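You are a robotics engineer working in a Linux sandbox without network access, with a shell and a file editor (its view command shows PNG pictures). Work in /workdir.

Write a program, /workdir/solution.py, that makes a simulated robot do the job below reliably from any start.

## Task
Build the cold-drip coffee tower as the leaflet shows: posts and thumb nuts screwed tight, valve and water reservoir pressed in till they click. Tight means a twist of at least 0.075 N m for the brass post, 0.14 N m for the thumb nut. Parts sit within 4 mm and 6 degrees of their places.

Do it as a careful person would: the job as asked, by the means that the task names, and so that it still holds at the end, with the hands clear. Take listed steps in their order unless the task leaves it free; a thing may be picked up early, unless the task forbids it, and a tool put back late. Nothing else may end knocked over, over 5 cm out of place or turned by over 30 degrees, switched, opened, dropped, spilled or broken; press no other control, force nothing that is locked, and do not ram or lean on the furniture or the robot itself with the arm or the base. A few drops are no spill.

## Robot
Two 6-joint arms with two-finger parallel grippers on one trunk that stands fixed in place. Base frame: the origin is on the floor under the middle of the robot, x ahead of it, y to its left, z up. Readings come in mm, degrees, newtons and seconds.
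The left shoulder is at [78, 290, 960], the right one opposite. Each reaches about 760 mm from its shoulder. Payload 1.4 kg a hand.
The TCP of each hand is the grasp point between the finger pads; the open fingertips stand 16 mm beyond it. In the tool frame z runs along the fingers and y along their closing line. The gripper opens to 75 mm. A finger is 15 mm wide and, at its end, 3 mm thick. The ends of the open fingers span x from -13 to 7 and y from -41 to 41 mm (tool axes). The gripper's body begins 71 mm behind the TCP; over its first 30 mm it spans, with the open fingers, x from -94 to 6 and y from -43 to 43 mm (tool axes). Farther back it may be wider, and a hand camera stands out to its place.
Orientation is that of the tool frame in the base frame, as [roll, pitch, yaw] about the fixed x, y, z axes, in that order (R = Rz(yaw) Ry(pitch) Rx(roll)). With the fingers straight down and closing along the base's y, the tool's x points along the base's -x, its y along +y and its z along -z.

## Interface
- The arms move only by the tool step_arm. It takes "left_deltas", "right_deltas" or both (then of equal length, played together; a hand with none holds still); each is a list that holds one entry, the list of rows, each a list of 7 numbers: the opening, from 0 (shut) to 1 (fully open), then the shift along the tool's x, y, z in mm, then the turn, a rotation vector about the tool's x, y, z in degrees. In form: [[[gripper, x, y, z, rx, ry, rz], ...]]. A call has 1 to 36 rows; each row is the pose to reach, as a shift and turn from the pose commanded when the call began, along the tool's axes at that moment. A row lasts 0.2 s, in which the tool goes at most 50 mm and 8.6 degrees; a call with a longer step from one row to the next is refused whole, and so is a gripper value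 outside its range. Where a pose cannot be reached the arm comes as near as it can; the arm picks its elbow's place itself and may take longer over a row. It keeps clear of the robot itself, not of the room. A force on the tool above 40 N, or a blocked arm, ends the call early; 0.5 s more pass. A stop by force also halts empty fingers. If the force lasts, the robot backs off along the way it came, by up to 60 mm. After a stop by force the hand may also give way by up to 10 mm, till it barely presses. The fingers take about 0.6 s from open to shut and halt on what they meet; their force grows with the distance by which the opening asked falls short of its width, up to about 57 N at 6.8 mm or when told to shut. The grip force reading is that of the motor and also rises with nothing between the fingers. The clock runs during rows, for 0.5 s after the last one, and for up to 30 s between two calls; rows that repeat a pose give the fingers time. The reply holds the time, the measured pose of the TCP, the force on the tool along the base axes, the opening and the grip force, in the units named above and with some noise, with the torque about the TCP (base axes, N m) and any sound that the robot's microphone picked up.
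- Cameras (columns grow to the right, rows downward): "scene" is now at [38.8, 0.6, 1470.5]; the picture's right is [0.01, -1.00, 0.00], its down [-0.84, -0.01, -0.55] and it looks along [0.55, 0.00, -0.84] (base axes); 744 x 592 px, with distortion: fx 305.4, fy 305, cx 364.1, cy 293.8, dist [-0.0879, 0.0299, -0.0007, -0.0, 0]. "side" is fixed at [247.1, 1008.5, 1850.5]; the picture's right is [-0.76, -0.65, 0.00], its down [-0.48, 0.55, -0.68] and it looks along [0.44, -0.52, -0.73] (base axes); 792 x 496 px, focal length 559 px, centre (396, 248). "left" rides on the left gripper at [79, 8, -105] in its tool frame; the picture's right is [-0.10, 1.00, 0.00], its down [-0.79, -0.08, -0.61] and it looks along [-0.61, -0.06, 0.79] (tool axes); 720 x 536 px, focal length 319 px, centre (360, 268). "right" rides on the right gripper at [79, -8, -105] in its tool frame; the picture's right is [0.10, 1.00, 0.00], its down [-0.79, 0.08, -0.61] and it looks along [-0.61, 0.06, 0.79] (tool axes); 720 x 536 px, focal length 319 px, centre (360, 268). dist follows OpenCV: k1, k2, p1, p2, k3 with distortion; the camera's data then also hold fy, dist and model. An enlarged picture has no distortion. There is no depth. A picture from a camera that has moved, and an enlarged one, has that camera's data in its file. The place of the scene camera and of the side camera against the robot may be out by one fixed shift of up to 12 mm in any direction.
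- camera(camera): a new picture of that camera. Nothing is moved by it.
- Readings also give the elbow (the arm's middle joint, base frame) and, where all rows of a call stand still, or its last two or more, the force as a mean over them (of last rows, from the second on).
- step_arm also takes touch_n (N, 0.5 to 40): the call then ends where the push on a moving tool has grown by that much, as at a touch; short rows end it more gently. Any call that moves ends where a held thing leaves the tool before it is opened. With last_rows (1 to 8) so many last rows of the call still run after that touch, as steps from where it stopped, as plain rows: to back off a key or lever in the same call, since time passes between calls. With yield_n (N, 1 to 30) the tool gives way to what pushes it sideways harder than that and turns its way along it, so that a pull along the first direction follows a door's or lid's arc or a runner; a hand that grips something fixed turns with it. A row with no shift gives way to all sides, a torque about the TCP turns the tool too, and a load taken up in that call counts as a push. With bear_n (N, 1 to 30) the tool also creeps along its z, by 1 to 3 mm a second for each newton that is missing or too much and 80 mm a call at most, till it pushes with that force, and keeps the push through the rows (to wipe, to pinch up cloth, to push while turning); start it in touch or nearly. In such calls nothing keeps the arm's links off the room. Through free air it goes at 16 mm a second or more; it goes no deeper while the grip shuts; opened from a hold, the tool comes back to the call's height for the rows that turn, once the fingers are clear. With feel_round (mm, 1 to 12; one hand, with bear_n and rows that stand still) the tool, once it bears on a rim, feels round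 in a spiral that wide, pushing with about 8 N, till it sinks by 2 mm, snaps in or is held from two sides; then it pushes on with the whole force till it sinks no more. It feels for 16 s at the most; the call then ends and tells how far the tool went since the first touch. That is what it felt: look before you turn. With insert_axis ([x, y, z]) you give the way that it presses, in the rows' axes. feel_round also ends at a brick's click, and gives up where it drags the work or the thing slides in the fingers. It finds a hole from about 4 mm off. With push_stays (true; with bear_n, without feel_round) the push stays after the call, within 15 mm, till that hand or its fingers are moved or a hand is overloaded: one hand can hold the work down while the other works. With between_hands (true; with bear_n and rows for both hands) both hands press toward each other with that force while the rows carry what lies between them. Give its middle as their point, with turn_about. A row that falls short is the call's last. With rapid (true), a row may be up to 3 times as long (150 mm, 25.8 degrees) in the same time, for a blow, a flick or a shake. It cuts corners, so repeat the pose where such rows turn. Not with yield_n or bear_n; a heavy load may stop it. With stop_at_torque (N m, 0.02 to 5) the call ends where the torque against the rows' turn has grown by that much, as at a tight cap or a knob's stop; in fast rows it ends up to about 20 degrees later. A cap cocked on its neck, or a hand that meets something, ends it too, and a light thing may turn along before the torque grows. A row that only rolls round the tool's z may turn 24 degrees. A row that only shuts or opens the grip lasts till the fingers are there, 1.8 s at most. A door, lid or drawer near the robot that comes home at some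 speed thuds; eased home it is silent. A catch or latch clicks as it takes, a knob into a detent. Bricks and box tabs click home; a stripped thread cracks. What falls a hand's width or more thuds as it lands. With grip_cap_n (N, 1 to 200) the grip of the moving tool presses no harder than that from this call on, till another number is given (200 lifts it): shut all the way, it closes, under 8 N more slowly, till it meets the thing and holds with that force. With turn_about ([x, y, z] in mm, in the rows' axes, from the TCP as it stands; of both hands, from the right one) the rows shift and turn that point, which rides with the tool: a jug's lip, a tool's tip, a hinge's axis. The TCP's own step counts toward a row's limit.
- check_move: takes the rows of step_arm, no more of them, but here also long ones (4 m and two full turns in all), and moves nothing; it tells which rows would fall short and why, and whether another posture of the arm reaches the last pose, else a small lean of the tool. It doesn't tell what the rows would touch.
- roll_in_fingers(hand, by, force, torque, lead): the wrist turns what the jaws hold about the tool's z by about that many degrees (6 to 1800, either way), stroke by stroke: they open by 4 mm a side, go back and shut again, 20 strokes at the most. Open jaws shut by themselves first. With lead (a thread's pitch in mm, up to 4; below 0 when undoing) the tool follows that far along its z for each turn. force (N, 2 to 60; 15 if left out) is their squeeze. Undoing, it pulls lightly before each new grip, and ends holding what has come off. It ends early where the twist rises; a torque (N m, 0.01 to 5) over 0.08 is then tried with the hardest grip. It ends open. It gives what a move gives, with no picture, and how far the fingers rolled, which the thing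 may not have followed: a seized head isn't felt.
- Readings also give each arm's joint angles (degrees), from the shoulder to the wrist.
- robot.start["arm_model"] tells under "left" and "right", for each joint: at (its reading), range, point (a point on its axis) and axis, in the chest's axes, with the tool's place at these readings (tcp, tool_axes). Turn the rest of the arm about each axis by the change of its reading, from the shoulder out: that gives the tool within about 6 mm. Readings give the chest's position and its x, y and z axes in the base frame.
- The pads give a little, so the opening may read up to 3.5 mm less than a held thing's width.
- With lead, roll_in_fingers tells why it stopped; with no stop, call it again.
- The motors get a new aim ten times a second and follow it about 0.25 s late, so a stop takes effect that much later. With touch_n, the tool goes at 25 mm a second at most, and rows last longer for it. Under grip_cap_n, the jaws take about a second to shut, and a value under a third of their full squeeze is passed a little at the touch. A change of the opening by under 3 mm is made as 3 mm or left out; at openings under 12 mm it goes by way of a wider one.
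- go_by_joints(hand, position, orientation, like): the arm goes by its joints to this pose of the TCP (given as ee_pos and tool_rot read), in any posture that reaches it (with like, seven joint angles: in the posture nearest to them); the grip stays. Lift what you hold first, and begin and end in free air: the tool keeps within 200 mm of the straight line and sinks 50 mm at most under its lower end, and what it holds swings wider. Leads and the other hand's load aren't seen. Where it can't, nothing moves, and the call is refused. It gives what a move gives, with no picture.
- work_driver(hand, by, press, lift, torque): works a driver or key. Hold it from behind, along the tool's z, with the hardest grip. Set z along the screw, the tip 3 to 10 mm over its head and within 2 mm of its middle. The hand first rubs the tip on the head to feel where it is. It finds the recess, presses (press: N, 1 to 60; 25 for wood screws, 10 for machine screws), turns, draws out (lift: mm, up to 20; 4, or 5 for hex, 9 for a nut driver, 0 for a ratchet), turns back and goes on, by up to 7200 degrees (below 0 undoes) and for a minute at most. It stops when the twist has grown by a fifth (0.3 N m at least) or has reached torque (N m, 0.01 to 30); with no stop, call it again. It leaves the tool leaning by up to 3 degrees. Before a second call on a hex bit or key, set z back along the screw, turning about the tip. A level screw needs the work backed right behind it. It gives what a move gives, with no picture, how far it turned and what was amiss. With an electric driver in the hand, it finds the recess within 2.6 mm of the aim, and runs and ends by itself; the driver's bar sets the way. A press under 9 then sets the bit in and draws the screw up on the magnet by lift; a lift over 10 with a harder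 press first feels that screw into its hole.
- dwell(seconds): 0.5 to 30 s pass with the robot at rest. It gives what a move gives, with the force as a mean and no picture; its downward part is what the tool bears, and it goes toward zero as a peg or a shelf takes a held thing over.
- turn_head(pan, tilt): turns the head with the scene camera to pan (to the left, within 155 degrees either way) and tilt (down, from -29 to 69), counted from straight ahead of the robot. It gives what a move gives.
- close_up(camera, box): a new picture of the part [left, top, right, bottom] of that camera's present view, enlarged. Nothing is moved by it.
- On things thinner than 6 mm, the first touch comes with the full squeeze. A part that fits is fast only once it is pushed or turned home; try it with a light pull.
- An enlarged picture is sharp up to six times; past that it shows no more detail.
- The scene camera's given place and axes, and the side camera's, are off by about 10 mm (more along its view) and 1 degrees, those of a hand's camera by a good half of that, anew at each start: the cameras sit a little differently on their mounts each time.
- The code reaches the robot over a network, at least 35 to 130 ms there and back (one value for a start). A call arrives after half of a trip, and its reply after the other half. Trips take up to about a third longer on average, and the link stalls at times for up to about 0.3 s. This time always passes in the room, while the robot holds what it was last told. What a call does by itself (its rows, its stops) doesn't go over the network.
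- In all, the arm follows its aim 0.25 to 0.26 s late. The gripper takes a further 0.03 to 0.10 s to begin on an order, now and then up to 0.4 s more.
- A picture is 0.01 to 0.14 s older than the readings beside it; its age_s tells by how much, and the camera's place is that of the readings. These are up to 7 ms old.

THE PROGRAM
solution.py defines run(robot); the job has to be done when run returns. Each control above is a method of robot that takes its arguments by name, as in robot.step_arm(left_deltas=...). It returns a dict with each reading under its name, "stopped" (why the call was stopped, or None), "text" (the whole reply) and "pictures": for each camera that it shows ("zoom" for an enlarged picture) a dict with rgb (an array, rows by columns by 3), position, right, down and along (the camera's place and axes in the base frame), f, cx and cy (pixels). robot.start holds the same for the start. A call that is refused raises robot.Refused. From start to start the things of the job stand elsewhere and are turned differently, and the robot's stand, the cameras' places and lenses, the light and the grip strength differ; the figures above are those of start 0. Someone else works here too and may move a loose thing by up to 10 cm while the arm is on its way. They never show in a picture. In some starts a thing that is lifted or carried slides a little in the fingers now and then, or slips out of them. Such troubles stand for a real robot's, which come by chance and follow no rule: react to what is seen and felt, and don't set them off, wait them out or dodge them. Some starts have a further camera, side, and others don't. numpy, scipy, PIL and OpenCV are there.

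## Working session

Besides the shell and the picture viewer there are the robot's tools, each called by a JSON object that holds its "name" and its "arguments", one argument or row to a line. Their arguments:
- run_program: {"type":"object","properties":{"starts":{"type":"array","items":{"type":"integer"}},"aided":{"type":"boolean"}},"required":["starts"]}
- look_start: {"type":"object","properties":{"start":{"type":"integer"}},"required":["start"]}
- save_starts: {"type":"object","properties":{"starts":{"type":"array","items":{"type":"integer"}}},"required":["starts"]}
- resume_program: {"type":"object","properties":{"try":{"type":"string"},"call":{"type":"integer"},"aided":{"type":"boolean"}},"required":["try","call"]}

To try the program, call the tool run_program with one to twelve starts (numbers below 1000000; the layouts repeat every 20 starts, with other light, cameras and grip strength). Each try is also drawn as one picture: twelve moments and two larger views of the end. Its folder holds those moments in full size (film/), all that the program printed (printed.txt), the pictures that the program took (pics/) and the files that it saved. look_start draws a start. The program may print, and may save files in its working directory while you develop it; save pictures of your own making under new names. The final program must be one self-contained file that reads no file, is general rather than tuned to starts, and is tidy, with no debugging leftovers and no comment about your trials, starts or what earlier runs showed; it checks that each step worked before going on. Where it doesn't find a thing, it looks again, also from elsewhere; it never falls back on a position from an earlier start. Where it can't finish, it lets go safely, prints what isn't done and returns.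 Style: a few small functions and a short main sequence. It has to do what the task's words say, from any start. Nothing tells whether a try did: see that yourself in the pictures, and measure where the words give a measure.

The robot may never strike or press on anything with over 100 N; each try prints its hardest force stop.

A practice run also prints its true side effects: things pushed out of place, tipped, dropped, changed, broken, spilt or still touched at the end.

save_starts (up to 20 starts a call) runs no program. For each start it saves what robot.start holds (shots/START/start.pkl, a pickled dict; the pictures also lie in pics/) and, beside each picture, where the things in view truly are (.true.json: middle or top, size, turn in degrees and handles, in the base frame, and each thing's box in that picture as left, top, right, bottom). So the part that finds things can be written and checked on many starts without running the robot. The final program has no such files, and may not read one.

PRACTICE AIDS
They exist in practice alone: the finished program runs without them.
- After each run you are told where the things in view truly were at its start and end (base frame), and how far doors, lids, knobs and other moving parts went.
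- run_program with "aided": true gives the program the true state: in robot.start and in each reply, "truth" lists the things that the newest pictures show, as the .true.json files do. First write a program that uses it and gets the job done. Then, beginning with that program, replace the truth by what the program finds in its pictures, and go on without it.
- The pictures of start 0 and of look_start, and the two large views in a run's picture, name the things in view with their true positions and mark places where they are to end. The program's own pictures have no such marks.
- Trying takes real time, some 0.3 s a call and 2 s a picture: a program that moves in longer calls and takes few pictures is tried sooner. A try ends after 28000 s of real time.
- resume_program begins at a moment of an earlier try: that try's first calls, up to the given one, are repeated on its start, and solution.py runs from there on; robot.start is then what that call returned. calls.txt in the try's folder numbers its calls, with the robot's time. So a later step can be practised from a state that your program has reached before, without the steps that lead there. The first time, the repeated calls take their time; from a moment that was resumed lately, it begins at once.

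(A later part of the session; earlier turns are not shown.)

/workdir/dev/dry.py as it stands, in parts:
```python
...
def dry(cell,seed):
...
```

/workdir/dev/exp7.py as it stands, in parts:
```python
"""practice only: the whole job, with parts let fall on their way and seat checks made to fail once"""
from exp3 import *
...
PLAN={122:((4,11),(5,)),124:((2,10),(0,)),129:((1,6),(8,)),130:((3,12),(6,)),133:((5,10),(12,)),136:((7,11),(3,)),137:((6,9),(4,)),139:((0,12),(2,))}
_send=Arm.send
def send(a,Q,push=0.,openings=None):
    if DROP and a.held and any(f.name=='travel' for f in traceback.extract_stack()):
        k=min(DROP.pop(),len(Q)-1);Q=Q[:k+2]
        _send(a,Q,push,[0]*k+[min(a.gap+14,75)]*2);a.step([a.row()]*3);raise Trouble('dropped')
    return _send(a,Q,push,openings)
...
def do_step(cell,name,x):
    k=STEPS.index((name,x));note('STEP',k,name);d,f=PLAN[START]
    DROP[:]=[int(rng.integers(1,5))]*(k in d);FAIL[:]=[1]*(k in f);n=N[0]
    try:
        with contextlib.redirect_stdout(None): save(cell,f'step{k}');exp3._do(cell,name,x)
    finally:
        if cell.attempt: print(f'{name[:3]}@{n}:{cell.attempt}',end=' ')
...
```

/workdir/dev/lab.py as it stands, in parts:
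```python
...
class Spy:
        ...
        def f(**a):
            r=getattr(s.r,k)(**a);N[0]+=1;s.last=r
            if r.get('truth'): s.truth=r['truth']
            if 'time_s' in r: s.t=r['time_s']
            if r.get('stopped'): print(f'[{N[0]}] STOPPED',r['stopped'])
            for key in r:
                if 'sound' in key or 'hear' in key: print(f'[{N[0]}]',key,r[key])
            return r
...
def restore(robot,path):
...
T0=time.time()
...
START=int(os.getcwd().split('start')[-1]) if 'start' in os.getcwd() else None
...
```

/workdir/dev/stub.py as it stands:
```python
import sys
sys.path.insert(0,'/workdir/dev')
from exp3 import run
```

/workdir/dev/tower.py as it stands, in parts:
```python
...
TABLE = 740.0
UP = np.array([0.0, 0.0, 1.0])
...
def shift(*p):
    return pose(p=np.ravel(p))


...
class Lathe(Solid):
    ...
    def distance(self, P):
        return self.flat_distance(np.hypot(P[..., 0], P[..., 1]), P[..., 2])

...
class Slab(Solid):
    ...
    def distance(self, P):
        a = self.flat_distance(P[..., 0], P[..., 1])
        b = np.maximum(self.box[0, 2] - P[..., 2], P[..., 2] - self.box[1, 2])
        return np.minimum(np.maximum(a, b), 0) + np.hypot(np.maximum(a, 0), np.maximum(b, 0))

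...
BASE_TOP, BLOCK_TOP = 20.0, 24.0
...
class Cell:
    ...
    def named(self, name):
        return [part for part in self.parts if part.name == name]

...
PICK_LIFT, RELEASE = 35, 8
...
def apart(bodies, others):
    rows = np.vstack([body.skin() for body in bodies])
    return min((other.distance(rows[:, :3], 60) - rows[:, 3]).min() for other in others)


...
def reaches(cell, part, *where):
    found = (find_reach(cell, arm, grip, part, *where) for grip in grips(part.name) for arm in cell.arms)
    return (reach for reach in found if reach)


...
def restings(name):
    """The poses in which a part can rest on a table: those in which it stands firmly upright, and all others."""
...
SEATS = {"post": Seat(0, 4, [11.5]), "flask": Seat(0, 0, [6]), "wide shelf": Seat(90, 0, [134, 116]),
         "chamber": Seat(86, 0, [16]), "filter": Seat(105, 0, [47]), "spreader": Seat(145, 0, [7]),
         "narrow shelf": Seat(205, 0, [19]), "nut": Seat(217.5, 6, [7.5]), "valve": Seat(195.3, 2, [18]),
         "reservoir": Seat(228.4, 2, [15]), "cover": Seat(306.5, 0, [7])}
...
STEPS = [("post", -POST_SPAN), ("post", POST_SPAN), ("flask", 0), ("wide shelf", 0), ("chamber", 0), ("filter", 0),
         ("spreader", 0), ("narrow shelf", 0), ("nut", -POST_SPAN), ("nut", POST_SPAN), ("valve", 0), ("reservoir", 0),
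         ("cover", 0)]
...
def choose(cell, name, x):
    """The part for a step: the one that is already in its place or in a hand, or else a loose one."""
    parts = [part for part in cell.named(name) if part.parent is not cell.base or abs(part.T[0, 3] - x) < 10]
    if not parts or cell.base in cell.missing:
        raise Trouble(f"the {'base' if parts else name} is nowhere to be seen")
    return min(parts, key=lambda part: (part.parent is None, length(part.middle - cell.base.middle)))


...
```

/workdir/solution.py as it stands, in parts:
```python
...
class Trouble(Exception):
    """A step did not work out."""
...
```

View /tmp/a.jpg

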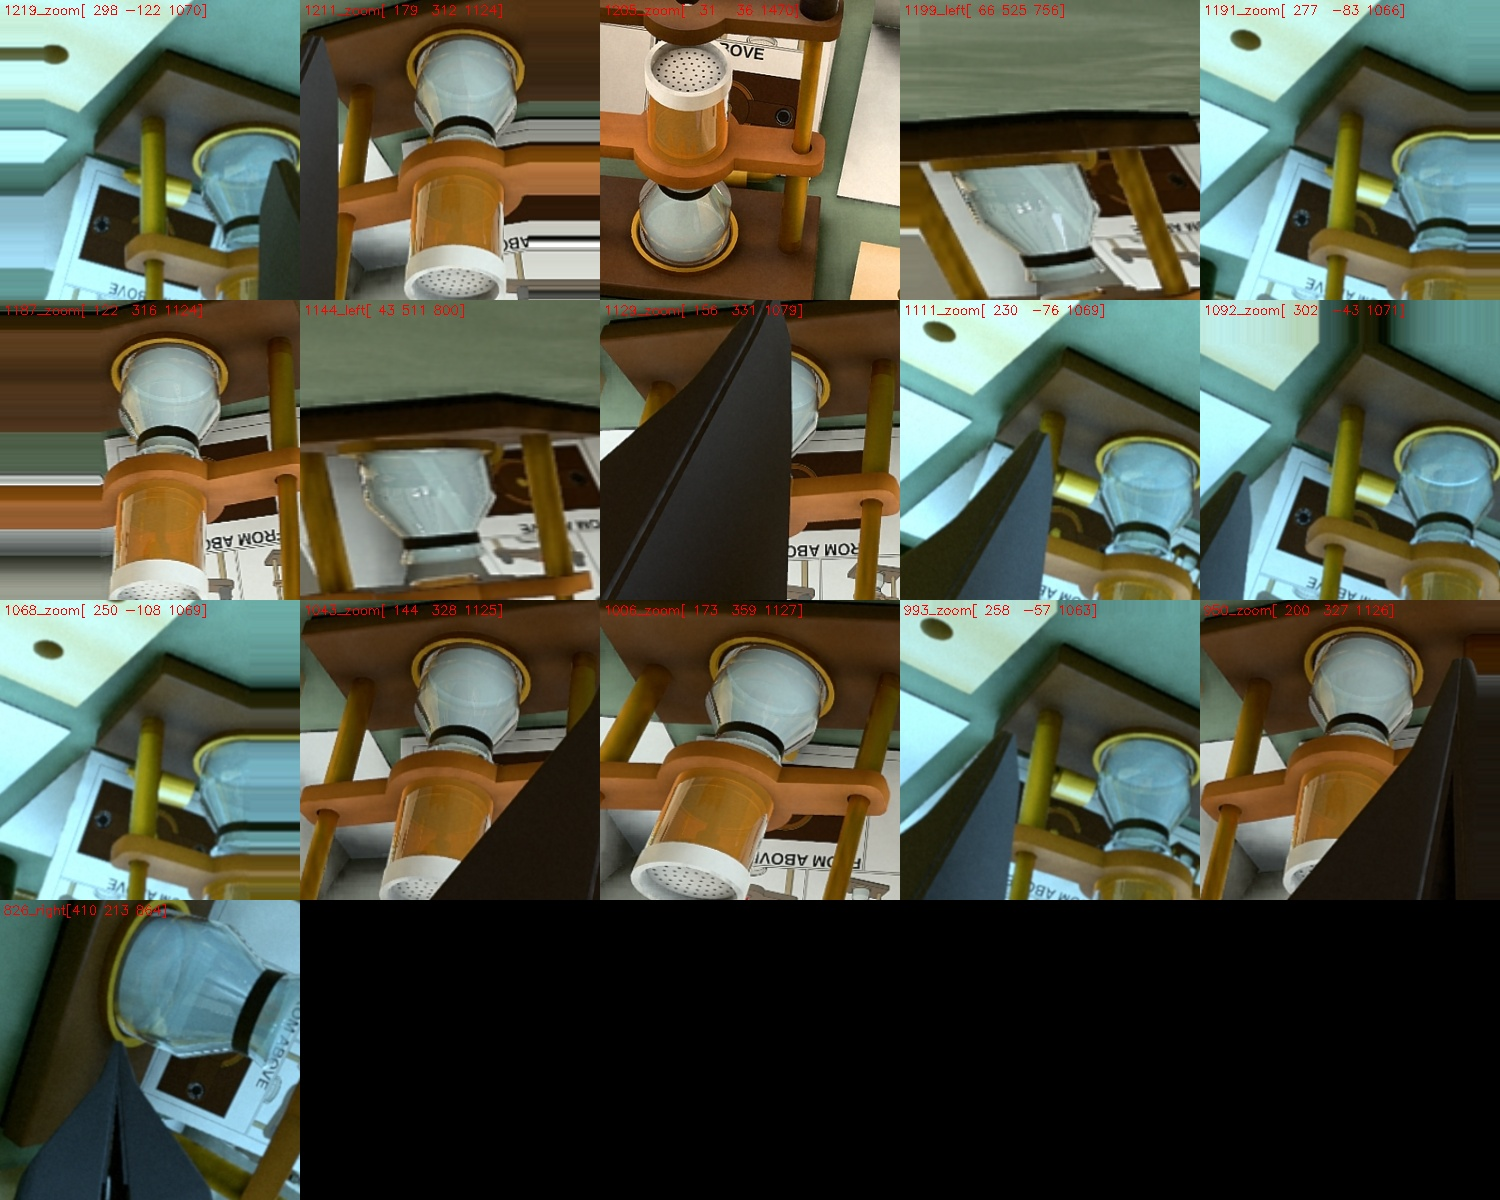

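```bash
cd /workdir/dev; cat drop.py; cat dry.py
```

```text
"""dry recovery from a dropped part: drop.py name seed0 count"""
from dry import *
name=sys.argv[1].replace('_',' ');out=[];t0=time.time();P=[]
def plan(c,p,*a):
    r=lab._plan(c,p,*a);P.append(''.join(x.arm.name[0].upper() for x in r or []));return r
tower.plan_grips=plan;tower.print=lambda s:P.append('' if 'laid better' in s or 'screwed' in s else '('+s.split(': ')[-1][4:24]+')')
tower.ATTEMPTS=6
for s in range(int(sys.argv[2]),int(sys.argv[2])+int(sys.argv[3])):
    cell=restore(None,f'cells_v2/{s*7%20+20}.pkl');rng=tower.DICE=np.random.default_rng(s);W=dry(cell,s);P.clear()
    tower.screw=lambda *a:None
    if not cell.named(name): continue
    for n,x in STEPS:
        if not cell.named(n): continue
        part=choose(cell,n,x)
        if n==name: break
        part.parent=cell.base;part.T=shift(x,0,BASE_TOP+SEATS[n].height)
    R=restings(name)[1] or restings(name)[0];tilts=sorted({round(T[2,2],2) for T in R});tilt=tilts[s%len(tilts)];R=[T for T in R if round(T[2,2],2)==tilt];a=part.middle
    while 1:
        p=a+(cell.base.middle-a)*rng.random()+rng.normal(0,50,3);part.T=shift(p[0],p[1],TABLE)@R[rng.integers(len(R))]
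        if is_possible(cell,part) and apart([part],[b for b in cell.parts if b is not part]+cell.furniture[2:])>1: break
    d=f'{s} t{np.degrees(np.arccos(tilt)):.0f} y{bearing(part.T[:,2]):.0f} {part.middle[:2].round().astype(int)} g{apart([part],[b for b in cell.parts if b is not part]+cell.furniture[2:]):.0f}'
    tower.choose=lambda *a:part
    try: tower.do_step(cell,name,x);out.append(f't{np.degrees(np.arccos(tilt)):.0f}'+'+'.join(P).replace('++','+'))
    except Trouble: out.append(f'\n   FAIL {d} -> t{angle_between(part.world[:3,2],UP):.0f} y{bearing(part.world[:,2]):.0f} {part.middle[:2].round().astype(int)} {set(P)}\n  ')
print(name,'%.0fs'%(time.time()-t0),*out)
"""ideal offline run of the whole sequence on a surveyed cell"""
from lab import *
import lab
lab.note=lambda *a:None;W0=np.zeros(6)
def dry(cell,seed):
    rng=np.random.default_rng(seed);W=dict(calls=0,rows=0,worst=(99,))
    for a in cell.arms:
        if not a.samples and seed<1000: a.errors=rng.normal(size=(4,6))*ERROR_SPREAD*[[.2],[1],[1],[1]]+np.outer([1,0,0,0],W0);a.frame.T=a.root
    def send(a,Q,push=0.):
        W['calls']+=1;W['rows']+=len(Q);a.posture=np.array(Q[-1]);a.push=push;a.show(a.posture,a.gap if a.opening==0 and a.gap<a.shut else a.opening)
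        if a.opening>0 or not getattr(a,'on',0): a.gap=a.opening;a.on=0
        a.show(a.posture,a.gap);return dict(text='click')
    def grip(a,f):
        a.opening=0.;a.on=1
        for g in np.arange(a.gap,-1,-.5):
            a.show(a.posture,g)
            if apart(cell.parts,a.fingers[:1])+apart(cell.parts,a.fingers[1:])<0 or apart(a.fingers,cell.parts)<-.5: break
        a.gap=max(g,0)
    def grasp(a,g,force=30): a.opening=0.;a.on=1;a.gap=g.width-.6;a.show(a.posture,a.gap)
    def spread(a,o): a.opening=a.gap=min(o,75.);a.on=0;a.show(a.posture,a.gap)
    Arm.shut=99;Arm.send=send;Arm.grip=lambda a,f:None;tower.grasp=grasp;Arm.spread=spread;Arm.learn=lambda a:None;Arm.still_holds=lambda a:True
    def sight(c,a,p,*x,**k):
        if p is a.held and getattr(p,'seen',None) is not p.T: p.T=p.seen=shift(rng.normal(0,[1.2,.1,1.2]))@pose(turn(rng.normal(0,[.5,2,.5])))@p.T
    tower.sight=sight;tower.review=lambda c:None;tower.press_home=lambda c,r,x:release(r)
    def stroke(sw,p,*a): p.tw=getattr(p,'tw',0)+np.ptp(sw.headings);W['sw']=np.ptp(sw.headings);sw.arm.gap=sw.grip.width;return .3*(p.tw>1440)
    tower.stroke=stroke
    return W
if __name__=='__main__':
    s=int(sys.argv[1]);cell=restore(None,f'cells/{s%20+20}.pkl');only=sys.argv[2:]
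    C=pickle.load(open('truecams.pkl','rb'))[s%20+20][0]
    if 0: cell.named('valve')[0].T=cell.head.T@inv(C)@pickle.load(open('true_valve.pkl','rb'))[34]
    if s%20==12: cell.named('reservoir')[0].T=cell.head.T@inv(C)@pose(rot('z',-14)@rot('y',53),(693,-144,771))@shift(0,0,-42.5)
    G=cell.head.T@inv(C);W0=np.r_[apply(G,TABLE*UP)-TABLE*UP,turn_vector(G)];tower.DICE=np.random.default_rng(s)
    W=dry(cell,s);out=[];P=[];t0=time.time()
    def plan(c,p,*a):
        r=lab._plan(c,p,*a);P.append(''.join(x.arm.name[0].upper() for x in r or []));return r
    tower.plan_grips=plan;tower.print=lambda *a:None
    for n,x in STEPS:
        part=choose(cell,n,x);P.clear();W['sw']=''
        try:
            if only and n not in only: raise Trouble('')
            for again in (1,1,1,0):
                try: tower.stand_back(cell);mount(cell,part,x);break
                except Trouble as e:
                    if not again: raise
                    if 'laid better' not in str(e): P.append(f'({str(e)[:20]})')
            tower.stand_back(cell);out.append(f"{n[:2]}{'+'.join(P)}{W['sw']}")
        except Exception as e:
            if str(e): out.append(f"{n[:2]}{'+'.join(P)}[{str(e)[:28]} @{[f.name for f in traceback.extract_tb(e.__traceback__)][2:]}]".replace("'",''))
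            for a in cell.arms: a.held=None;a.posture=PARKED;a.opening=a.gap=75.;a.push=0;a.show(PARKED,75)
        part.parent=cell.base;part.T=shift(x,0,BASE_TOP+SEATS[n].height)@shift(tower.DICE.normal(0,.8,3)*(n not in TIGHT))
    print(s,'%.0fs'%(time.time()-t0),*out)
```

```bash
cd /workdir/dev; cat src/30_vision.py; sed -n 1,231p src/40_arm.py | grep -n "def " 
```

```text
# ---------------------------------------------------------------- fitting edges to pictures

Match = collections.namedtuple("Match", "points share")
FIELD = np.array([1.11, 0.83])  # half of what every camera takes in, as tangents of angles


def given_pose(picture):
    R = np.array([picture["right"], picture["down"], picture["along"]], float).T
    return pose(Rotation.from_matrix(R).as_matrix(), picture["position"])


def lookup(image, u, v):
    return cv2.remap(image, np.float32(u), np.float32(v), cv2.INTER_LINEAR, borderMode=cv2.BORDER_REPLICATE)


class View:
    """A picture without distortion, and the camera (a Body) that took it."""

    def __init__(self, picture, camera):
        self.camera, self.f = camera, picture["f"]
        self.centre = np.array([picture["cx"], picture["cy"]]) - 0.5
        self.rgb = np.ascontiguousarray(picture["rgb"], np.uint8)
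        self.size = np.array(self.rgb.shape[1::-1])
        lab = cv2.cvtColor(np.float32(self.rgb) / 255, cv2.COLOR_RGB2Lab)
        self.lab = cv2.GaussianBlur(lab, (0, 0), 0.8)
        self.grain = max(np.median(length(np.gradient(self.lab[::4], axis=1))), 0.25)
        self.levels, self.blinds = {}, []  # blinds: what stood before the camera, and has gone since

    def project(self, points):
        P = apply(inv(self.camera.world), points)
        return self.centre + self.f * P[..., :2] / np.maximum(P[..., 2:], 1.0)

    def point_at(self, pixel, height):
        """The point at this height that a pixel shows."""
        C = self.camera.world
        ray = C[:3, :3] @ np.r_[(pixel - self.centre) / self.f, 1]
        return C[:3, 3] + ray * (height - C[2, 3]) / min(ray[2], -0.05)

    def scale(self, point):
        """Pixels per mm at a point."""
        return self.f / np.maximum(apply(inv(self.camera.world), point)[..., 2], 20.0)

    def shows(self, points, border=5):
        pixels = self.project(points)
        return ((pixels > border) & (pixels < self.size - border - 1) & (np.abs(pixels - self.centre) < self.f * FIELD)).all(-1)

    def colour(self, points):
        shown = self.shows(points)
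        return np.median(lookup(self.lab, *self.project(points[shown | ~shown.any()]).T[:, None])[0], 0)

    def directions(self, level):
        """Edge direction at each pixel of the reduced picture, as a doubled angle of length 0 to 1."""
        if level not in self.levels:
            lab = cv2.resize(self.lab, None, fx=1 / level, fy=1 / level, interpolation=cv2.INTER_AREA)
            gy, gx = np.gradient(cv2.GaussianBlur(lab, (0, 0), 0.6), axis=(0, 1))
            total = (gx * gx + gy * gy).sum(2) + (1.2 + 1.5 * self.grain) ** 2
            self.levels[level] = np.dstack([(gx * gx - gy * gy).sum(2) / total, (2 * gx * gy).sum(2) / total])
        return self.levels[level]

    def erase(self, body):
        """Keeps the coarse search from taking a body's edges for another's."""
        for pixel in np.round((Outline(self, body, []).pixels + 0.5) / 4 - 0.5).astype(int):
            cv2.circle(self.directions(4), pixel, 1, (0, 0), -1)


class Outline:
    """The edges of a body that a view should show, and where the picture has edges near them."""

    def __init__(self, view, body, others):
        self.view, self.body = view, body
        eye = view.camera.world[:3, 3]
        self.extent = length(np.ptp(body.solids[0].box, axis=0))
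        self.step = max(3.5 / view.scale(body.middle), 1.0 + self.extent / 110)
        rows = body.edges(eye, self.step)
        rows = rows[view.shows(rows[:, :3])]
        rows = rows[~body.hides(rows[:, :3], eye, -0.25)]
        for other in others and others + view.blinds:
            if other is not body and len(rows):
                rows = rows[~other.hides(rows[:, :3], eye, 0.4 if other.name in SHAPES else 1.5)]
        self.local = apply(inv(body.world), rows[:, :3])
        self.pixels = view.project(rows[:, :3])
        self.scale = view.scale(rows[:, :3])
        tangent = unit(view.project(rows[:, :3] + 0.1 * rows[:, 3:]) - self.pixels)
        self.normal = tangent[:, ::-1] * [1, -1]

    def __len__(self):
        return len(self.local)

    def votes(self, reach):
        """How well the edges match for each shift of up to reach pixels, and the grid's step."""
        level = int(np.clip(reach / 12, 1, 4))
        field, n = self.view.directions(level), int(reach / level) + 1
        at = np.round((self.pixels + 0.5) / level - 0.5).astype(int)
        low, high = at.min(0), at.max(0)
        template = np.zeros((*(high - low + 1)[::-1], 2), np.float32)
        nx, ny = self.normal.T
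        np.add.at(template, tuple((at - low).T[::-1]), np.c_[nx * nx - ny * ny, 2 * nx * ny] / len(at))
        padded = cv2.copyMakeBorder(field, n, n + 1, n, n + 1, cv2.BORDER_CONSTANT)
        window = padded[low[1]:high[1] + 2 * n + 1, low[0]:high[0] + 2 * n + 1]
        return cv2.matchTemplate(window, template, cv2.TM_CCORR), level

    def match_whole(self, reach):
        """Aims every edge at the best common shift."""
        score, level = self.votes(max(reach * np.median(self.scale), 4))
        n = len(score) // 2
        offsets = np.stack(np.meshgrid(*[np.arange(-n, n + 1)] * 2), -1)
        best = np.unravel_index(np.argmax(score * (1 - 0.2 * (length(offsets) / n) ** 2)), score.shape)
        self.offsets = (self.normal @ (offsets[best] * level))[:, None]
        self.strength = np.full_like(self.offsets, np.clip(score[best] * 2 - 0.3, 0.01, 1) * min(1, 60 / len(self)))

    def match_each(self, reach):
        """Finds the three strongest picture edges across each edge point."""
        n = int(np.clip(reach * np.median(self.scale), 3, 24)) + 2
        across, strip = np.arange(-n, n + 1), 0
        for slide in (-2, -1, 0, 1, 2):
            at = self.pixels + slide * self.normal[:, ::-1] * [1, -1]
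            strip += lookup(self.view.lab, *(at[:, k, None] + self.normal[:, k, None] * across for k in (0, 1))) / 5
        slope = length(np.gradient(strip, axis=1))
        left, mid, right = slope[:, :-2], slope[:, 1:-1], slope[:, 2:]
        peak = np.where((mid >= left) & (mid > right), mid, 0)
        place = across[1:-1] + 0.5 * (right - left) / np.maximum(2 * mid - left - right, 1e-6)
        best = np.argsort(-peak, axis=1)[:, :3]
        peak = np.take_along_axis(peak, best, 1)
        self.offsets = np.clip(np.take_along_axis(place, best, 1), -n, n)
        self.strength = peak ** 3 / (peak ** 3 + (0.9 + 1.5 * self.view.grain) ** 3)

    def errors(self, slack):
        """World points, their distances (pixels) from the likeliest edges, and the trust in each."""
        points = apply(self.body.world, self.local)
        moved = ((self.view.project(points) - self.pixels) * self.normal).sum(1)
        error = moved[:, None] - self.offsets
        trust = self.strength / (1 + (error / np.hypot(slack * self.scale, 0.7)[:, None]) ** 2) ** 2
        pick = np.arange(len(self)), trust.argmax(1)
        return points, error[pick], trust[pick]

    def tally(self):
        """How many edge points were expected, and how many found; those that fall together count once."""
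        weights = 1 / cKDTree(self.pixels).query_ball_point(self.pixels, 1.2 * self.step * self.scale, return_length=True)
        return np.array([len(self), weights.sum(), weights @ self.errors(0.9)[2]])

    def gradient(self, points):
        """Change of each error for a shift of its world point."""
        C = self.view.camera.world
        P = apply(inv(C), points)
        depth = np.maximum(P[:, 2:], 1.0)
        inward = -(self.normal * P[:, :2]).sum(1, keepdims=True) / depth
        return np.hstack([self.normal, inward]) * self.view.f / depth @ C[:3, :3].T


class Unknown:
    """A body's pose as an unknown: it may shift (mm) and turn (degrees) by about spread, in its parent's axes."""

    def __init__(self, body, spread, pivot=None):
        self.body, self.start, self.spread = body, body.T.copy(), np.array(spread, float)
        self.pivot = body.T[:3, 3].copy() if pivot is None else np.array(pivot, float)
        self.value = np.zeros(6)

    def step(self, change):
        self.value += change
        move = self.value * self.spread
        self.body.T = shift(move[:3]) @ about(self.pivot, turn(move[3:])) @ self.start

    def jacobian(self, outline, points, gradient):
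        sign = (self.body in outline.body.chain()) - (self.body in outline.view.camera.chain())
        if not sign:
            return np.zeros((len(points), 6))
        F = self.body.parent.world if self.body.parent else np.eye(4)
        lever = points - apply(F, self.pivot + self.value[:3] * self.spread[:3])
        return sign * self.spread * np.hstack([gradient @ F[:3, :3], np.radians(np.cross(lever, gradient)) @ F[:3, :3]])


def solve(outlines, unknowns, slacks):
    """Robust Gauss-Newton steps, one for each slack (mm), that move the unknowns onto the matched edges."""
    for slack in slacks:
        H = np.eye(6 * len(unknowns))
        b = np.concatenate([u.value for u in unknowns])
        for outline in outlines:
            points, error, trust = outline.errors(slack)
            gradient = outline.gradient(points)
            J = np.hstack([u.jacobian(outline, points, gradient) for u in unknowns])
            weighted = J.T * trust / ((0.5 + 0.5 * slack) ** 2 * outline.scale ** 2 + 1.0)
            H += weighted @ J
            b = b + weighted @ error
        for unknown, change in zip(unknowns, np.linalg.solve(H, -b).reshape(-1, 6)):
            unknown.step(change)


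def fit(sightings, unknowns, others, reach):
    """Fits the unknown poses to pairs of view and body; tells how well each body's edges matched."""
    sightings = list(sightings)
    while True:
        outlines = [o for o in (Outline(view, body, others) for view, body in sightings) if len(o) >= 10]
        for outline in outlines:
            (outline.match_whole if reach > max(2.5, outline.extent / 50) else outline.match_each)(reach)
        solve(outlines, unknowns, np.geomspace(reach, reach / 4, 6))
        if reach <= 1.2:
            break
        reach = max(reach / 2.5, 2.5 if reach > 2.5 else 1.2)
    sums = {b: sum((o.tally() for o in outlines if o.body is b), np.zeros(3)) for _, b in sightings}
    return {b: Match(int(points), found / max(expected, 1)) for b, (points, expected, found) in sums.items()}


def agreement(matches, enough=250, unseen=0.0):
    """The share of all expected edge points that were found; those short of enough count as unseen."""
    points = sum(m.points for m in matches.values())
    return (sum(m.points * m.share for m in matches.values()) + unseen * max(enough - points, 0)) / max(points, enough)


16:def moments(side, q, points, forces):
23:def own_weight(side, q):
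28:def row_counts(side, path, pace):
35:def eased(side, path, pace):
46:    def __init__(self, robot, name, side):
60:    def bodies(self):
64:    def root(self):
67:    def read_joints(self, reply):
73:    def load_torques(self, q, push):
79:    def skew(self, reading):
85:    def give(self, torques, way):
90:    def true_posture(self, reading, torques, way):
93:    def reading_for(self, q, give, rounds=6):
99:    def lead(self, torques):
103:    def absorb(self, reply):
112:    def show(self, q, gap):
118:    def posture_for(self, T, margin=1.0):
122:    def margin(self, q):
127:    def learn(self):
129:        def misfit(scaled):
144:    def send(self, postures, push=0.0, openings=None):
157:    def row(self, move=np.eye(4)):
160:    def step(self, rows, **options):
173:    def relax(self):
182:    def follow(self, path, pace, free=False):
201:    def glide(self, T, pace, free=False):
210:    def home_in(self, T, pace):
217:    def grip(self, force):
221:    def still_holds(self):
227:    def spread(self, opening):
```

```bash
cd /workdir/dev; cat > t81.py <<'EOF'
"""can a part that lies behind the base be gripped?"""
from dry import *
name=sys.argv[1]
for s in range(int(sys.argv[2]),int(sys.argv[3])):
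    cell=restore(None,f'cells_v2/{s}.pkl');rng=tower.DICE=np.random.default_rng(s);W=dry(cell,s);t0=time.time()
    if not cell.named(name): continue
    for n,x in STEPS:
        if not cell.named(n): continue
        part=choose(cell,n,x)
        if n==name: break
        part.parent=cell.base;part.T=shift(x,0,BASE_TOP+SEATS[n].height)
    B=cell.base.T;back=B[:3,1]*np.sign(B[0,1]);L=cell.furniture[3]
    gap=next(d for d in range(50,400,2) if L.distance((B[:3,3]+d*back+UP)[None])[0]<.5)-50
    R=[T for T in restings(name)[1] if abs(T[2,2])<.1];out=[]
    for k in range(2):
        for _ in range(400):
            u,v=rng.uniform(-70,70),rng.uniform(50,50+gap);p=B[:3,3]+u*B[:3,0]+v*back;part.T=shift(p[0],p[1],TABLE)@R[rng.integers(len(R))]
            if apart([part],[b for b in cell.parts if b is not part]+cell.furniture[2:])>.5: break
        else: out.append('nofit');continue
        got=next((f'{r.arm.name[0]}{room}' for spare,room in ((14,1.2),(8,-2),(6,-4)) for r in reaches(cell,part,part.world,PICK_LIFT,spare,room)),'-')
        out.append(f'({u:.0f},{v:.0f}){got}')
    print(s,'gap',gap,*out,'%.0fs'%(time.time()-t0),flush=True)
EOF
export OMP_NUM_THREADS=1 OPENBLAS_NUM_THREADS=1; (timeout 400 python3 t81.py valve 20 30 > /tmp/o1.txt 2>&1 &  timeout 400 python3 t81.py valve 30 40 > /tmp/o2.txt 2>&1; wait); cat /tmp/o1.txt /tmp/o2.txt
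```

```text
20 gap 34 (-55,65)- (-47,66)- 14s
21 gap 54 (39,83)- (35,88)- 26s
22 gap 38 (68,74)- (-43,74)- 23s
23 gap 54 (27,85)- (29,85)- 22s
24 gap 60 (-24,74)- (53,94)- 16s
25 gap 44 (6,76)- (41,72)- 22s
26 gap 38 (7,74)- (-21,74)- 14s
27 gap 42 (41,69)- (-4,71)- 16s
28 gap 58 (33,78)- (14,82)- 21s
29 gap 56 (-63,78)- (-33,82)- 16s
30 gap 34 (37,71)- (7,73)- 14s
31 gap 36 (56,69)- (7,76)- 17s
32 gap 56 (-48,82)l-4 (-32,76)- 15s
33 gap 30 (51,66)- (-14,66)- 10s
34 gap 26 nofit nofit 1s
35 gap 40 (61,72)- (-45,84)- 11s
36 gap 24 nofit nofit 1s
37 gap 42 (29,78)- (-65,78)- 23s
38 gap 60 (-9,79)- (-26,74)- 21s
39 gap 48 (0,76)- (39,65)- 19s
```

```bash
cd /workdir/dev; python3 - <<'EOF'
s=open('exp7.py').read()
s=s.replace('with parts let fall on their way and seat checks made to fail once','with parts let fall right over their seats')
a=s.index('PLAN={');b=s.index('\n',a)
s=s[:a]+'PLAN={k:(v,()) for k,v in {160:(2,3,4,5),161:(3,5,6,7,8),162:(0,1,2),163:(6,7,10,12),168:(4,10,11),177:(5,11,12),178:(1,3,4,6,7)}.items()};tower.ATTEMPTS=4'+s[b:]
s=s.replace("""    if DROP and a.held and any(f.name=='travel' for f in traceback.extract_stack()):
        k=min(DROP.pop(),len(Q)-1);Q=Q[:k+2]""","""    if DROP and a.held and any(f.name=='pass_gate' for f in traceback.extract_stack()):
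        DROP[0]-=1
        if DROP[0]>0: return _send(a,Q,push,openings)
        DROP.pop();k=1;Q=[*Q,*[Q[-1]]*3][:3]""")
s=s.replace("rng.integers(1,5)","rng.choice([1,1,2,3])")
s=s.replace("d,f=PLAN[START]\n","d,f=PLAN[START]\n    if k>max(d) or time.time()-T0>5400: raise Trouble('enough')\n")
open('exp8.py','w').write(s)
EOF
grep -n "^START\|^T0" lab.py; python3 -c "import ast;ast.parse(open('exp8.py').read())"; sed -i 's/exp3/exp8/' /dev/null; sed 's/exp3/exp8/' stub.py > ../solution.py; cat ../solution.py conf.py
```

```text
41:T0=time.time()
98:START=int(os.getcwd().split('start')[-1]) if 'start' in os.getcwd() else None
import sys
sys.path.insert(0,'/workdir/dev')
from exp8 import run
FROM=None;TO=99;WATCH=[];SEED=0;LIMIT=3300;CHANCE=0
sed: couldn't edit /dev/null: not a regular file
```

```bash
cd /workdir; cat solution.py; ls runs | tail -2; sed -n 1,16p dev/exp8.py; tail -10 dev/exp8.py
```

```text
import sys
sys.path.insert(0,'/workdir/dev')
from exp8 import run
042_start158
042_start159
"""practice only: the whole job, with parts let fall right over their seats"""
from exp3 import *
import exp3
rng=np.random.default_rng(START);DROP=[];FAIL=[]
PLAN={k:(v,()) for k,v in {160:(2,3,4,5),161:(3,5,6,7,8),162:(0,1,2),163:(6,7,10,12),168:(4,10,11),177:(5,11,12),178:(1,3,4,6,7)}.items()};tower.ATTEMPTS=4
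_send=Arm.send
def send(a,Q,push=0.,openings=None):
    if DROP and a.held and any(f.name=='pass_gate' for f in traceback.extract_stack()):
        DROP[0]-=1
        if DROP[0]>0: return _send(a,Q,push,openings)
        DROP.pop();k=1;Q=[*Q,*[Q[-1]]*3][:3]
        _send(a,Q,push,[0]*k+[min(a.gap+14,75)]*2);a.step([a.row()]*3);raise Trouble('dropped')
    return _send(a,Q,push,openings)
Arm.send=send
_check=tower.check_seat
def check_seat(*a):
Cell.panorama=pan
def do_step(cell,name,x):
    k=STEPS.index((name,x));note('STEP',k,name);d,f=PLAN[START]
    if k>max(d) or time.time()-T0>5400: raise Trouble('enough')
    DROP[:]=[int(rng.choice([1,1,2,3]))]*(k in d);FAIL[:]=[1]*(k in f);n=N[0]
    try:
        with contextlib.redirect_stdout(None): save(cell,f'step{k}');exp3._do(cell,name,x)
    finally:
        if cell.attempt: print(f'{name[:3]}@{n}:{cell.attempt}',end=' ')
tower.do_step=do_step
```

{"name": "run_program", "arguments": {
  "starts": [160,161,162,163,168,177,178],
  "aided": true
}}

```text
start 160: the program ran to its end; ended at 964 s after 492 calls; force stops 0; side effects: none; picture: runs/043_start160/film.png
truly, at the start (base frame, mm): drip tower base middle [637.0, 41.0, 755.0], turned -98.0 degrees; wide-holed shelf middle [512.0, 39.0, 746.0], turned -98.0 degrees; narrow-holed shelf middle [362.0, -55.0, 746.0], turned 62.0 degrees; coffee flask middle [407.0, 155.0, 777.0], turned -158.0 degrees; amber brewing chamber middle [454.0, 301.0, 773.0], turned 19.0 degrees; steel filter middle [440.0, -137.0, 759.0], turned -101.0 degrees; drip spreader middle [621.0, 204.0, 749.0], turned -122.0 degrees; brass post middle [564.0, -237.0, 876.0], turned -105.0 degrees; thumb nut middle [495.0, -208.0, 776.0], turned -105.0 degrees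; brass post middle [548.0, -299.0, 876.0], turned -105.0 degrees; thumb nut middle [478.0, -271.0, 776.0], turned -105.0 degrees; drip valve middle [516.0, -126.0, 766.0], turned -105.0 degrees; water reservoir middle [454.0, 116.0, 769.0], turned 154.0 degrees; parts block middle [536.0, -208.0, 757.0], turned -105.0 degrees
truly, at the end (base frame, mm): drip tower base middle [636.0, 40.0, 755.0], turned -98.0 degrees; wide-holed shelf middle [721.0, 9.0, 774.0], turned -106.0 degrees; narrow-holed shelf middle [362.0, -55.0, 746.0], turned 62.0 degrees; coffee flask middle [637.0, 40.0, 797.0], turned -157.0 degrees; amber brewing chamber middle [454.0, 301.0, 773.0], turned 19.0 degrees; steel filter middle [440.0, -137.0, 759.0], turned -101.0 degrees; drip spreader middle [621.0, 204.0, 749.0], turned -122.0 degrees; reservoir cover middle [595.0, 350.0, 754.0], turned 116.0 degrees; brass post middle [647.0, 115.0, 872.0], turned -74.0 degrees; thumb nut middle [494.0, -208.0, 776.0], turned -105.0 degrees; brass post middle [626.0, -34.0, 872.0], turned -84.0 degrees; thumb nut middle [478.0, -271.0, 776.0], turned -105.0 degrees; drip valve middle [516.0, -126.0, 766.0], turned -105.0 degrees; water reservoir middle [449.0, 118.0, 769.0], turned 154.0 degrees
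fla@322:1 wid@384:3 Stopping, as the wide shelf could not be mounted. Not done: wide shelf, chamber, filter, spreader, narrow shelf, nut, nut, valve, reservoir, cover.

start 161: the program ran to its end; ended at 1115 s after 616 calls; force stops 0; side effects: none; picture: runs/043_start161/film.png
truly, at the start (base frame, mm): drip tower base middle [531.0, 13.0, 755.0], turned -94.0 degrees; wide-holed shelf middle [425.0, 25.0, 746.0], turned -93.0 degrees; narrow-holed shelf middle [312.0, 40.0, 746.0], turned -107.0 degrees; coffee flask middle [484.0, 310.0, 777.0], turned 1.0 degrees; amber brewing chamber middle [358.0, 214.0, 773.0], turned 158.0 degrees; steel filter middle [270.0, -121.0, 759.0], turned 68.0 degrees; drip spreader middle [548.0, 205.0, 749.0], turned 18.0 degrees; reservoir cover middle [345.0, 306.0, 754.0], turned -22.0 degrees; brass post middle [529.0, -246.0, 876.0], turned -96.0 degrees; thumb nut middle [455.0, -228.0, 776.0], turned -96.0 degrees; brass post middle [522.0, -310.0, 876.0], turned -96.0 degrees; thumb nut middle [448.0, -293.0, 776.0], turned -96.0 degrees; drip valve middle [342.0, -115.0, 756.0], turned -46.0 degrees; water reservoir middle [528.0, -155.0, 792.0], turned -96.0 degrees; parts block middle [496.0, -222.0, 757.0], turned -96.0 degrees
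truly, at the end (base frame, mm): drip tower base middle [523.0, 15.0, 755.0], turned -94.0 degrees; wide-holed shelf middle [642.0, 16.0, 774.0], turned -95.0 degrees; narrow-holed shelf middle [312.0, 40.0, 746.0], turned -107.0 degrees; coffee flask middle [523.0, 15.0, 797.0], turned -9.0 degrees; amber brewing chamber middle [358.0, 214.0, 773.0], turned 158.0 degrees; steel filter middle [270.0, -121.0, 759.0], turned 68.0 degrees; drip spreader middle [548.0, 205.0, 749.0], turned 18.0 degrees; reservoir cover middle [345.0, 306.0, 754.0], turned -22.0 degrees; brass post middle [528.0, 89.0, 872.0], turned -59.0 degrees; thumb nut middle [455.0, -227.0, 776.0], turned -96.0 degrees; brass post middle [518.0, -60.0, 872.0], turned -50.0 degrees; thumb nut middle [448.0, -292.0, 776.0], turned -96.0 degrees; drip valve middle [342.0, -115.0, 756.0], turned -46.0 degrees; water reservoir middle [528.0, -154.0, 792.0], turned -95.0 degrees; menu stand middle [380.0, 611.0, 1006.0], turned -104.0 degrees
truly, parts that move: till key seven slides from 0 (shut) to 4 (open) mm: -0 at the start, -0 to -0 on the way, -0 at the end
pos@245:1 wid@506:3 Stopping, as the wide shelf could not be mounted. Not done: wide shelf, chamber, filter, spreader, narrow shelf, nut, nut, valve, reservoir, cover.

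start 162: the program ran to its end; ended at 336 s after 124 calls; force stops 0; side effects: dt post0 is still touched; picture: runs/043_start162/film.png
truly, at the start (base frame, mm): drip tower base middle [567.0, 45.0, 755.0], turned -98.0 degrees; wide-holed shelf middle [446.0, 66.0, 746.0], turned -97.0 degrees; narrow-holed shelf middle [296.0, 58.0, 746.0], turned 80.0 degrees; coffee flask middle [466.0, 217.0, 777.0], turned -178.0 degrees; amber brewing chamber middle [484.0, 344.0, 773.0], turned 90.0 degrees; steel filter middle [397.0, -104.0, 759.0], turned 132.0 degrees; drip spreader middle [612.0, 222.0, 749.0], turned -13.0 degrees; reservoir cover middle [399.0, 333.0, 754.0], turned 178.0 degrees; brass post middle [548.0, -242.0, 876.0], turned -98.0 degrees; thumb nut middle [475.0, -221.0, 776.0], turned -98.0 degrees; brass post middle [538.0, -306.0, 876.0], turned -98.0 degrees; thumb nut middle [466.0, -286.0, 776.0], turned -98.0 degrees; drip valve middle [361.0, 12.0, 756.0], turned -9.0 degrees; water reservoir middle [347.0, 122.0, 768.0], turned 163.0 degrees; parts block middle [516.0, -217.0, 757.0], turned -98.0 degrees
truly, at the end (base frame, mm): drip tower base middle [553.0, -81.0, 795.0], turned 6.0 degrees; wide-holed shelf middle [446.0, 66.0, 746.0], turned -97.0 degrees; narrow-holed shelf middle [296.0, 58.0, 746.0], turned 80.0 degrees; coffee flask middle [466.0, 217.0, 777.0], turned -178.0 degrees; amber brewing chamber middle [484.0, 344.0, 773.0], turned 90.0 degrees; steel filter middle [397.0, -104.0, 759.0], turned 132.0 degrees; drip spreader middle [612.0, 222.0, 749.0], turned -13.0 degrees; reservoir cover middle [399.0, 333.0, 754.0], turned 178.0 degrees; brass post middle [533.0, -92.0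, 935.0], turned -65.0 degrees; thumb nut middle [472.0, -222.0, 776.0], turned -94.0 degrees; brass post middle [541.0, -302.0, 876.0], turned -94.0 degrees; thumb nut middle [467.0, -287.0, 776.0], turned -94.0 degrees; drip valve middle [361.0, 12.0, 756.0], turned -9.0 degrees; water reservoir middle [347.0, 122.0, 768.0], turned 163.0 degrees; parts block middle [512.0, -215.0, 757.0], turned -94.0 degrees; leaflet middle [707.0, -292.0, 873.0], turned 81.0 degrees
pos@49:3 Stopping, as the post could not be mounted. Not done: post, post, flask, wide shelf, chamber, filter, spreader, narrow shelf, nut, nut, valve, reservoir, cover.
[110] STOPPED stopped in row 19 (right hand): the arm was blocked; the commanded pose is now the measured one
[116] STOPPED stopped in row 14 (right hand): the arm was blocked; the commanded pose is now the measured one
[122] STOPPED stopped in row 13 (right hand): the arm was blocked; the commanded pose is now the measured one

start 163: the program ran to its end; ended at 1936 s after 1069 calls; force stops 0; side effects: none; picture: runs/043_start163/film.png
truly, at the start (base frame, mm): drip tower base middle [573.0, -63.0, 755.0], turned -120.0 degrees; wide-holed shelf middle [469.0, -3.0, 746.0], turned -120.0 degrees; narrow-holed shelf middle [403.0, 87.0, 746.0], turned 48.0 degrees; coffee flask middle [602.0, 84.0, 777.0], turned 151.0 degrees; amber brewing chamber middle [528.0, 119.0, 773.0], turned -124.0 degrees; steel filter middle [281.0, -91.0, 759.0], turned -95.0 degrees; drip spreader middle [460.0, 223.0, 749.0], turned 0.0 degrees; reservoir cover middle [708.0, 179.0, 754.0], turned -75.0 degrees; brass post middle [442.0, -284.0, 876.0], turned -120.0 degrees; thumb nut middle [382.0, -238.0, 776.0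], turned -120.0 degrees; brass post middle [410.0, -340.0, 876.0], turned -120.0 degrees; thumb nut middle [350.0, -294.0, 776.0], turned -120.0 degrees; drip valve middle [389.0, -115.0, 756.0], turned -156.0 degrees; water reservoir middle [414.0, 40.0, 771.0], turned 170.0 degrees; parts block middle [422.0, -249.0, 757.0], turned -120.0 degrees; leaflet middle [573.0, -424.0, 873.0], turned 60.0 degrees
truly, at the end (base frame, mm): drip tower base middle [573.0, -63.0, 755.0], turned -120.0 degrees; wide-holed shelf middle [574.0, -63.0, 856.0], turned -120.0 degrees; narrow-holed shelf middle [573.0, -63.0, 971.0], turned 60.0 degrees; coffee flask middle [574.0, -64.0, 797.0], turned 140.0 degrees; amber brewing chamber middle [573.0, -64.0, 879.0], turned -144.0 degrees; steel filter middle [571.0, -64.0, 885.0], turned -145.0 degrees; drip spreader middle [574.0, -64.0, 915.0], turned -19.0 degrees; reservoir cover middle [573.0, -62.0, 1081.0], turned 143.0 degrees; brass post middle [610.0, 2.0, 872.0], turned -89.0 degrees; thumb nut middle [610.0, 2.0, 989.0], turned -140.0 degrees; brass post middle [536.0, -128.0, 872.0], turned -90.0 degrees; thumb nut middle [536.0, -128.0, 989.0], turned -122.0 degrees; drip valve middle [573.0, -63.0, 979.0], turned 124.0 degrees; water reservoir middle [573.0, -63.0, 1031.0], turned 162.0 degrees
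spr@507:1 nar@546:1 val@810:1 cov@977:3 Stopping, as the cover could not be mounted. Not done: cover.

start 168: the program ran to its end; ended at 1960 s after 1144 calls; force stops 0; side effects: none; picture: runs/043_start168/film.png
truly, at the start (base frame, mm): drip tower base middle [566.0, 101.0, 755.0], turned -104.0 degrees; wide-holed shelf middle [460.0, 118.0, 746.0], turned -100.0 degrees; narrow-holed shelf middle [350.0, 137.0, 746.0], turned -115.0 degrees; coffee flask middle [393.0, 375.0, 777.0], turned 171.0 degrees; amber brewing chamber middle [492.0, 393.0, 773.0], turned -18.0 degrees; steel filter middle [308.0, -5.0, 759.0], turned -142.0 degrees; drip spreader middle [444.0, 277.0, 749.0], turned 124.0 degrees; reservoir cover middle [616.0, 304.0, 754.0], turned -133.0 degrees; brass post middle [558.0, -206.0, 876.0], turned -96.0 degrees; thumb nut middle [484.0, -189.0, 776.0], turned -96.0 degrees; brass post middle [551.0, -271.0, 876.0], turned -96.0 degrees; thumb nut middle [478.0, -253.0, 776.0], turned -96.0 degrees; drip valve middle [384.0, -34.0, 756.0], turned 104.0 degrees; water reservoir middle [372.0, 18.0, 769.0], turned -103.0 degrees; parts block middle [525.0, -183.0, 757.0], turned -96.0 degrees; menu stand middle [459.0, 696.0, 1006.0], turned -108.0 degrees
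truly, at the end (base frame, mm): drip tower base middle [566.0, 102.0, 755.0], turned -103.0 degrees; wide-holed shelf middle [566.0, 102.0, 856.0], turned -103.0 degrees; narrow-holed shelf middle [567.0, 101.0, 971.0], turned -104.0 degrees; coffee flask middle [567.0, 101.0, 797.0], turned 141.0 degrees; amber brewing chamber middle [566.0, 102.0, 879.0], turned -51.0 degrees; steel filter middle [565.0, 101.0, 885.0], turned -112.0 degrees; drip spreader middle [566.0, 102.0, 915.0], turned 100.0 degrees; reservoir cover middle [616.0, 304.0, 754.0], turned -133.0 degrees; brass post middle [584.0, 174.0, 872.0], turned -56.0 degrees; thumb nut middle [584.0, 174.0, 989.0], turned -83.0 degrees; brass post middle [549.0, 29.0, 872.0], turned -68.0 degrees; thumb nut middle [549.0, 29.0, 989.0], turned -84.0 degrees; drip valve middle [567.0, 101.0, 979.0], turned -134.0 degrees; water reservoir middle [567.0, 101.0, 1031.0], turned -43.0 degrees; menu stand middle [459.0, 696.0, 1006.0], turned -108.0 degrees
cha@467:2 val@963:1 res@1061:1 Stopping, as enough. Not done: cover.

start 177: the program ran to its end; ended at 847 s after 364 calls; force stops 0; side effects: dt flask is still touched; picture: runs/043_start177/film.png
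truly, at the start (base frame, mm): drip tower base middle [566.0, -63.0, 755.0], turned -89.0 degrees; wide-holed shelf middle [436.0, -68.0, 746.0], turned -105.0 degrees; narrow-holed shelf middle [321.0, -43.0, 746.0], turned -100.0 degrees; coffee flask middle [330.0, 135.0, 777.0], turned 80.0 degrees; amber brewing chamber middle [333.0, 222.0, 773.0], turned -168.0 degrees; steel filter middle [397.0, -199.0, 759.0], turned 178.0 degrees; drip spreader middle [532.0, 141.0, 749.0], turned -20.0 degrees; reservoir cover middle [441.0, 130.0, 754.0], turned -113.0 degrees; brass post middle [543.0, -319.0, 876.0], turned -92.0 degrees; thumb nut middle [468.0, -306.0, 776.0], turned -92.0 degrees; brass post middle [540.0, -384.0, 876.0], turned -92.0 degrees; thumb nut middle [465.0, -371.0, 776.0], turned -92.0 degrees; drip valve middle [595.0, -225.0, 756.0], turned -97.0 degrees; water reservoir middle [311.0, -244.0, 769.0], turned -176.0 degrees; parts block middle [509.0, -298.0, 757.0], turned -92.0 degrees; leaflet middle [723.0, -383.0, 873.0], turned 88.0 degrees
truly, at the end (base frame, mm): drip tower base middle [566.0, -63.0, 755.0], turned -89.0 degrees; wide-holed shelf middle [436.0, -68.0, 746.0], turned -105.0 degrees; narrow-holed shelf middle [321.0, -43.0, 746.0], turned -100.0 degrees; coffee flask middle [331.0, 137.0, 777.0], turned 113.0 degrees; amber brewing chamber middle [333.0, 222.0, 773.0], turned -168.0 degrees; steel filter middle [397.0, -199.0, 759.0], turned 178.0 degrees; drip spreader middle [532.0, 141.0, 749.0], turned -20.0 degrees; reservoir cover middle [441.0, 130.0, 754.0], turned -113.0 degrees; brass post middle [565.0, 12.0, 872.0], turned -65.0 degrees; thumb nut middle [468.0, -306.0, 776.0], turned -93.0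 degrees; brass post middle [567.0, -138.0, 872.0], turned -62.0 degrees; thumb nut middle [465.0, -371.0, 776.0], turned -93.0 degrees; drip valve middle [595.0, -225.0, 756.0], turned -97.0 degrees; water reservoir middle [311.0, -244.0, 769.0], turned -176.0 degrees; menu stand middle [361.0, 517.0, 1006.0], turned -100.0 degrees; leaflet middle [757.0, 61.0, 873.0], turned -93.0 degrees
truly, parts that move: till key seven slides from 0 (shut) to 4 (open) mm: -0 at the start, -0 to -0 on the way, -0 at the end
fla@301:3 Stopping, as the flask could not be mounted. Not done: flask, wide shelf, chamber, filter, spreader, narrow shelf, nut, nut, valve, reservoir, cover.

start 178: the program ran to its end; ended at 970 s after 545 calls; force stops 0; side effects: none; picture: runs/043_start178/film.png
truly, at the start (base frame, mm): drip tower base middle [525.0, 89.0, 755.0], turned -97.0 degrees; wide-holed shelf middle [411.0, 45.0, 746.0], turned -89.0 degrees; narrow-holed shelf middle [308.0, 55.0, 746.0], turned 76.0 degrees; coffee flask middle [380.0, 205.0, 777.0], turned -165.0 degrees; amber brewing chamber middle [273.0, 302.0, 773.0], turned -41.0 degrees; steel filter middle [327.0, -149.0, 759.0], turned 5.0 degrees; drip spreader middle [417.0, 319.0, 749.0], turned 149.0 degrees; reservoir cover middle [538.0, 258.0, 754.0], turned -15.0 degrees; brass post middle [538.0, -231.0, 876.0], turned -86.0 degrees; thumb nut middle [463.0, -227.0, 776.0], turned -85.0 degrees; brass post middle [543.0, -296.0, 876.0], turned -86.0 degrees; thumb nut middle [468.0, -291.0, 776.0], turned -86.0 degrees; drip valve middle [524.0, -57.0, 756.0], turned 81.0 degrees; water reservoir middle [521.0, -142.0, 792.0], turned -86.0 degrees; parts block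 middle [502.0, -214.0, 757.0], turned -86.0 degrees; menu stand middle [305.0, 614.0, 1006.0], turned -97.0 degrees
truly, at the end (base frame, mm): drip tower base middle [518.0, 88.0, 755.0], turned -101.0 degrees; wide-holed shelf middle [598.0, 51.0, 749.0], turned -87.0 degrees; narrow-holed shelf middle [308.0, 55.0, 746.0], turned 76.0 degrees; coffee flask middle [520.0, 88.0, 797.0], turned -175.0 degrees; amber brewing chamber middle [273.0, 302.0, 773.0], turned -41.0 degrees; steel filter middle [327.0, -149.0, 759.0], turned 5.0 degrees; drip spreader middle [417.0, 319.0, 749.0], turned 149.0 degrees; reservoir cover middle [538.0, 258.0, 754.0], turned -15.0 degrees; brass post middle [532.0, 162.0, 872.0], turned -49.0 degrees; thumb nut middle [463.0, -227.0, 776.0], turned -86.0 degrees; brass post middle [504.0, 14.0, 872.0], turned -26.0 degrees; thumb nut middle [468.0, -291.0, 776.0], turned -86.0 degrees; drip valve middle [524.0, -57.0, 756.0], turned 81.0 degrees; water reservoir middle [521.0, -142.0, 792.0], turned -86.0 degrees; menu stand middle [305.0, 614.0, 1006.0], turned -97.0 degrees
pos@157:2 wid@463:3 Stopping, as the wide shelf could not be mounted. Not done: wide shelf, chamber, filter, spreader, narrow shelf, nut, nut, valve, reservoir, cover.
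```

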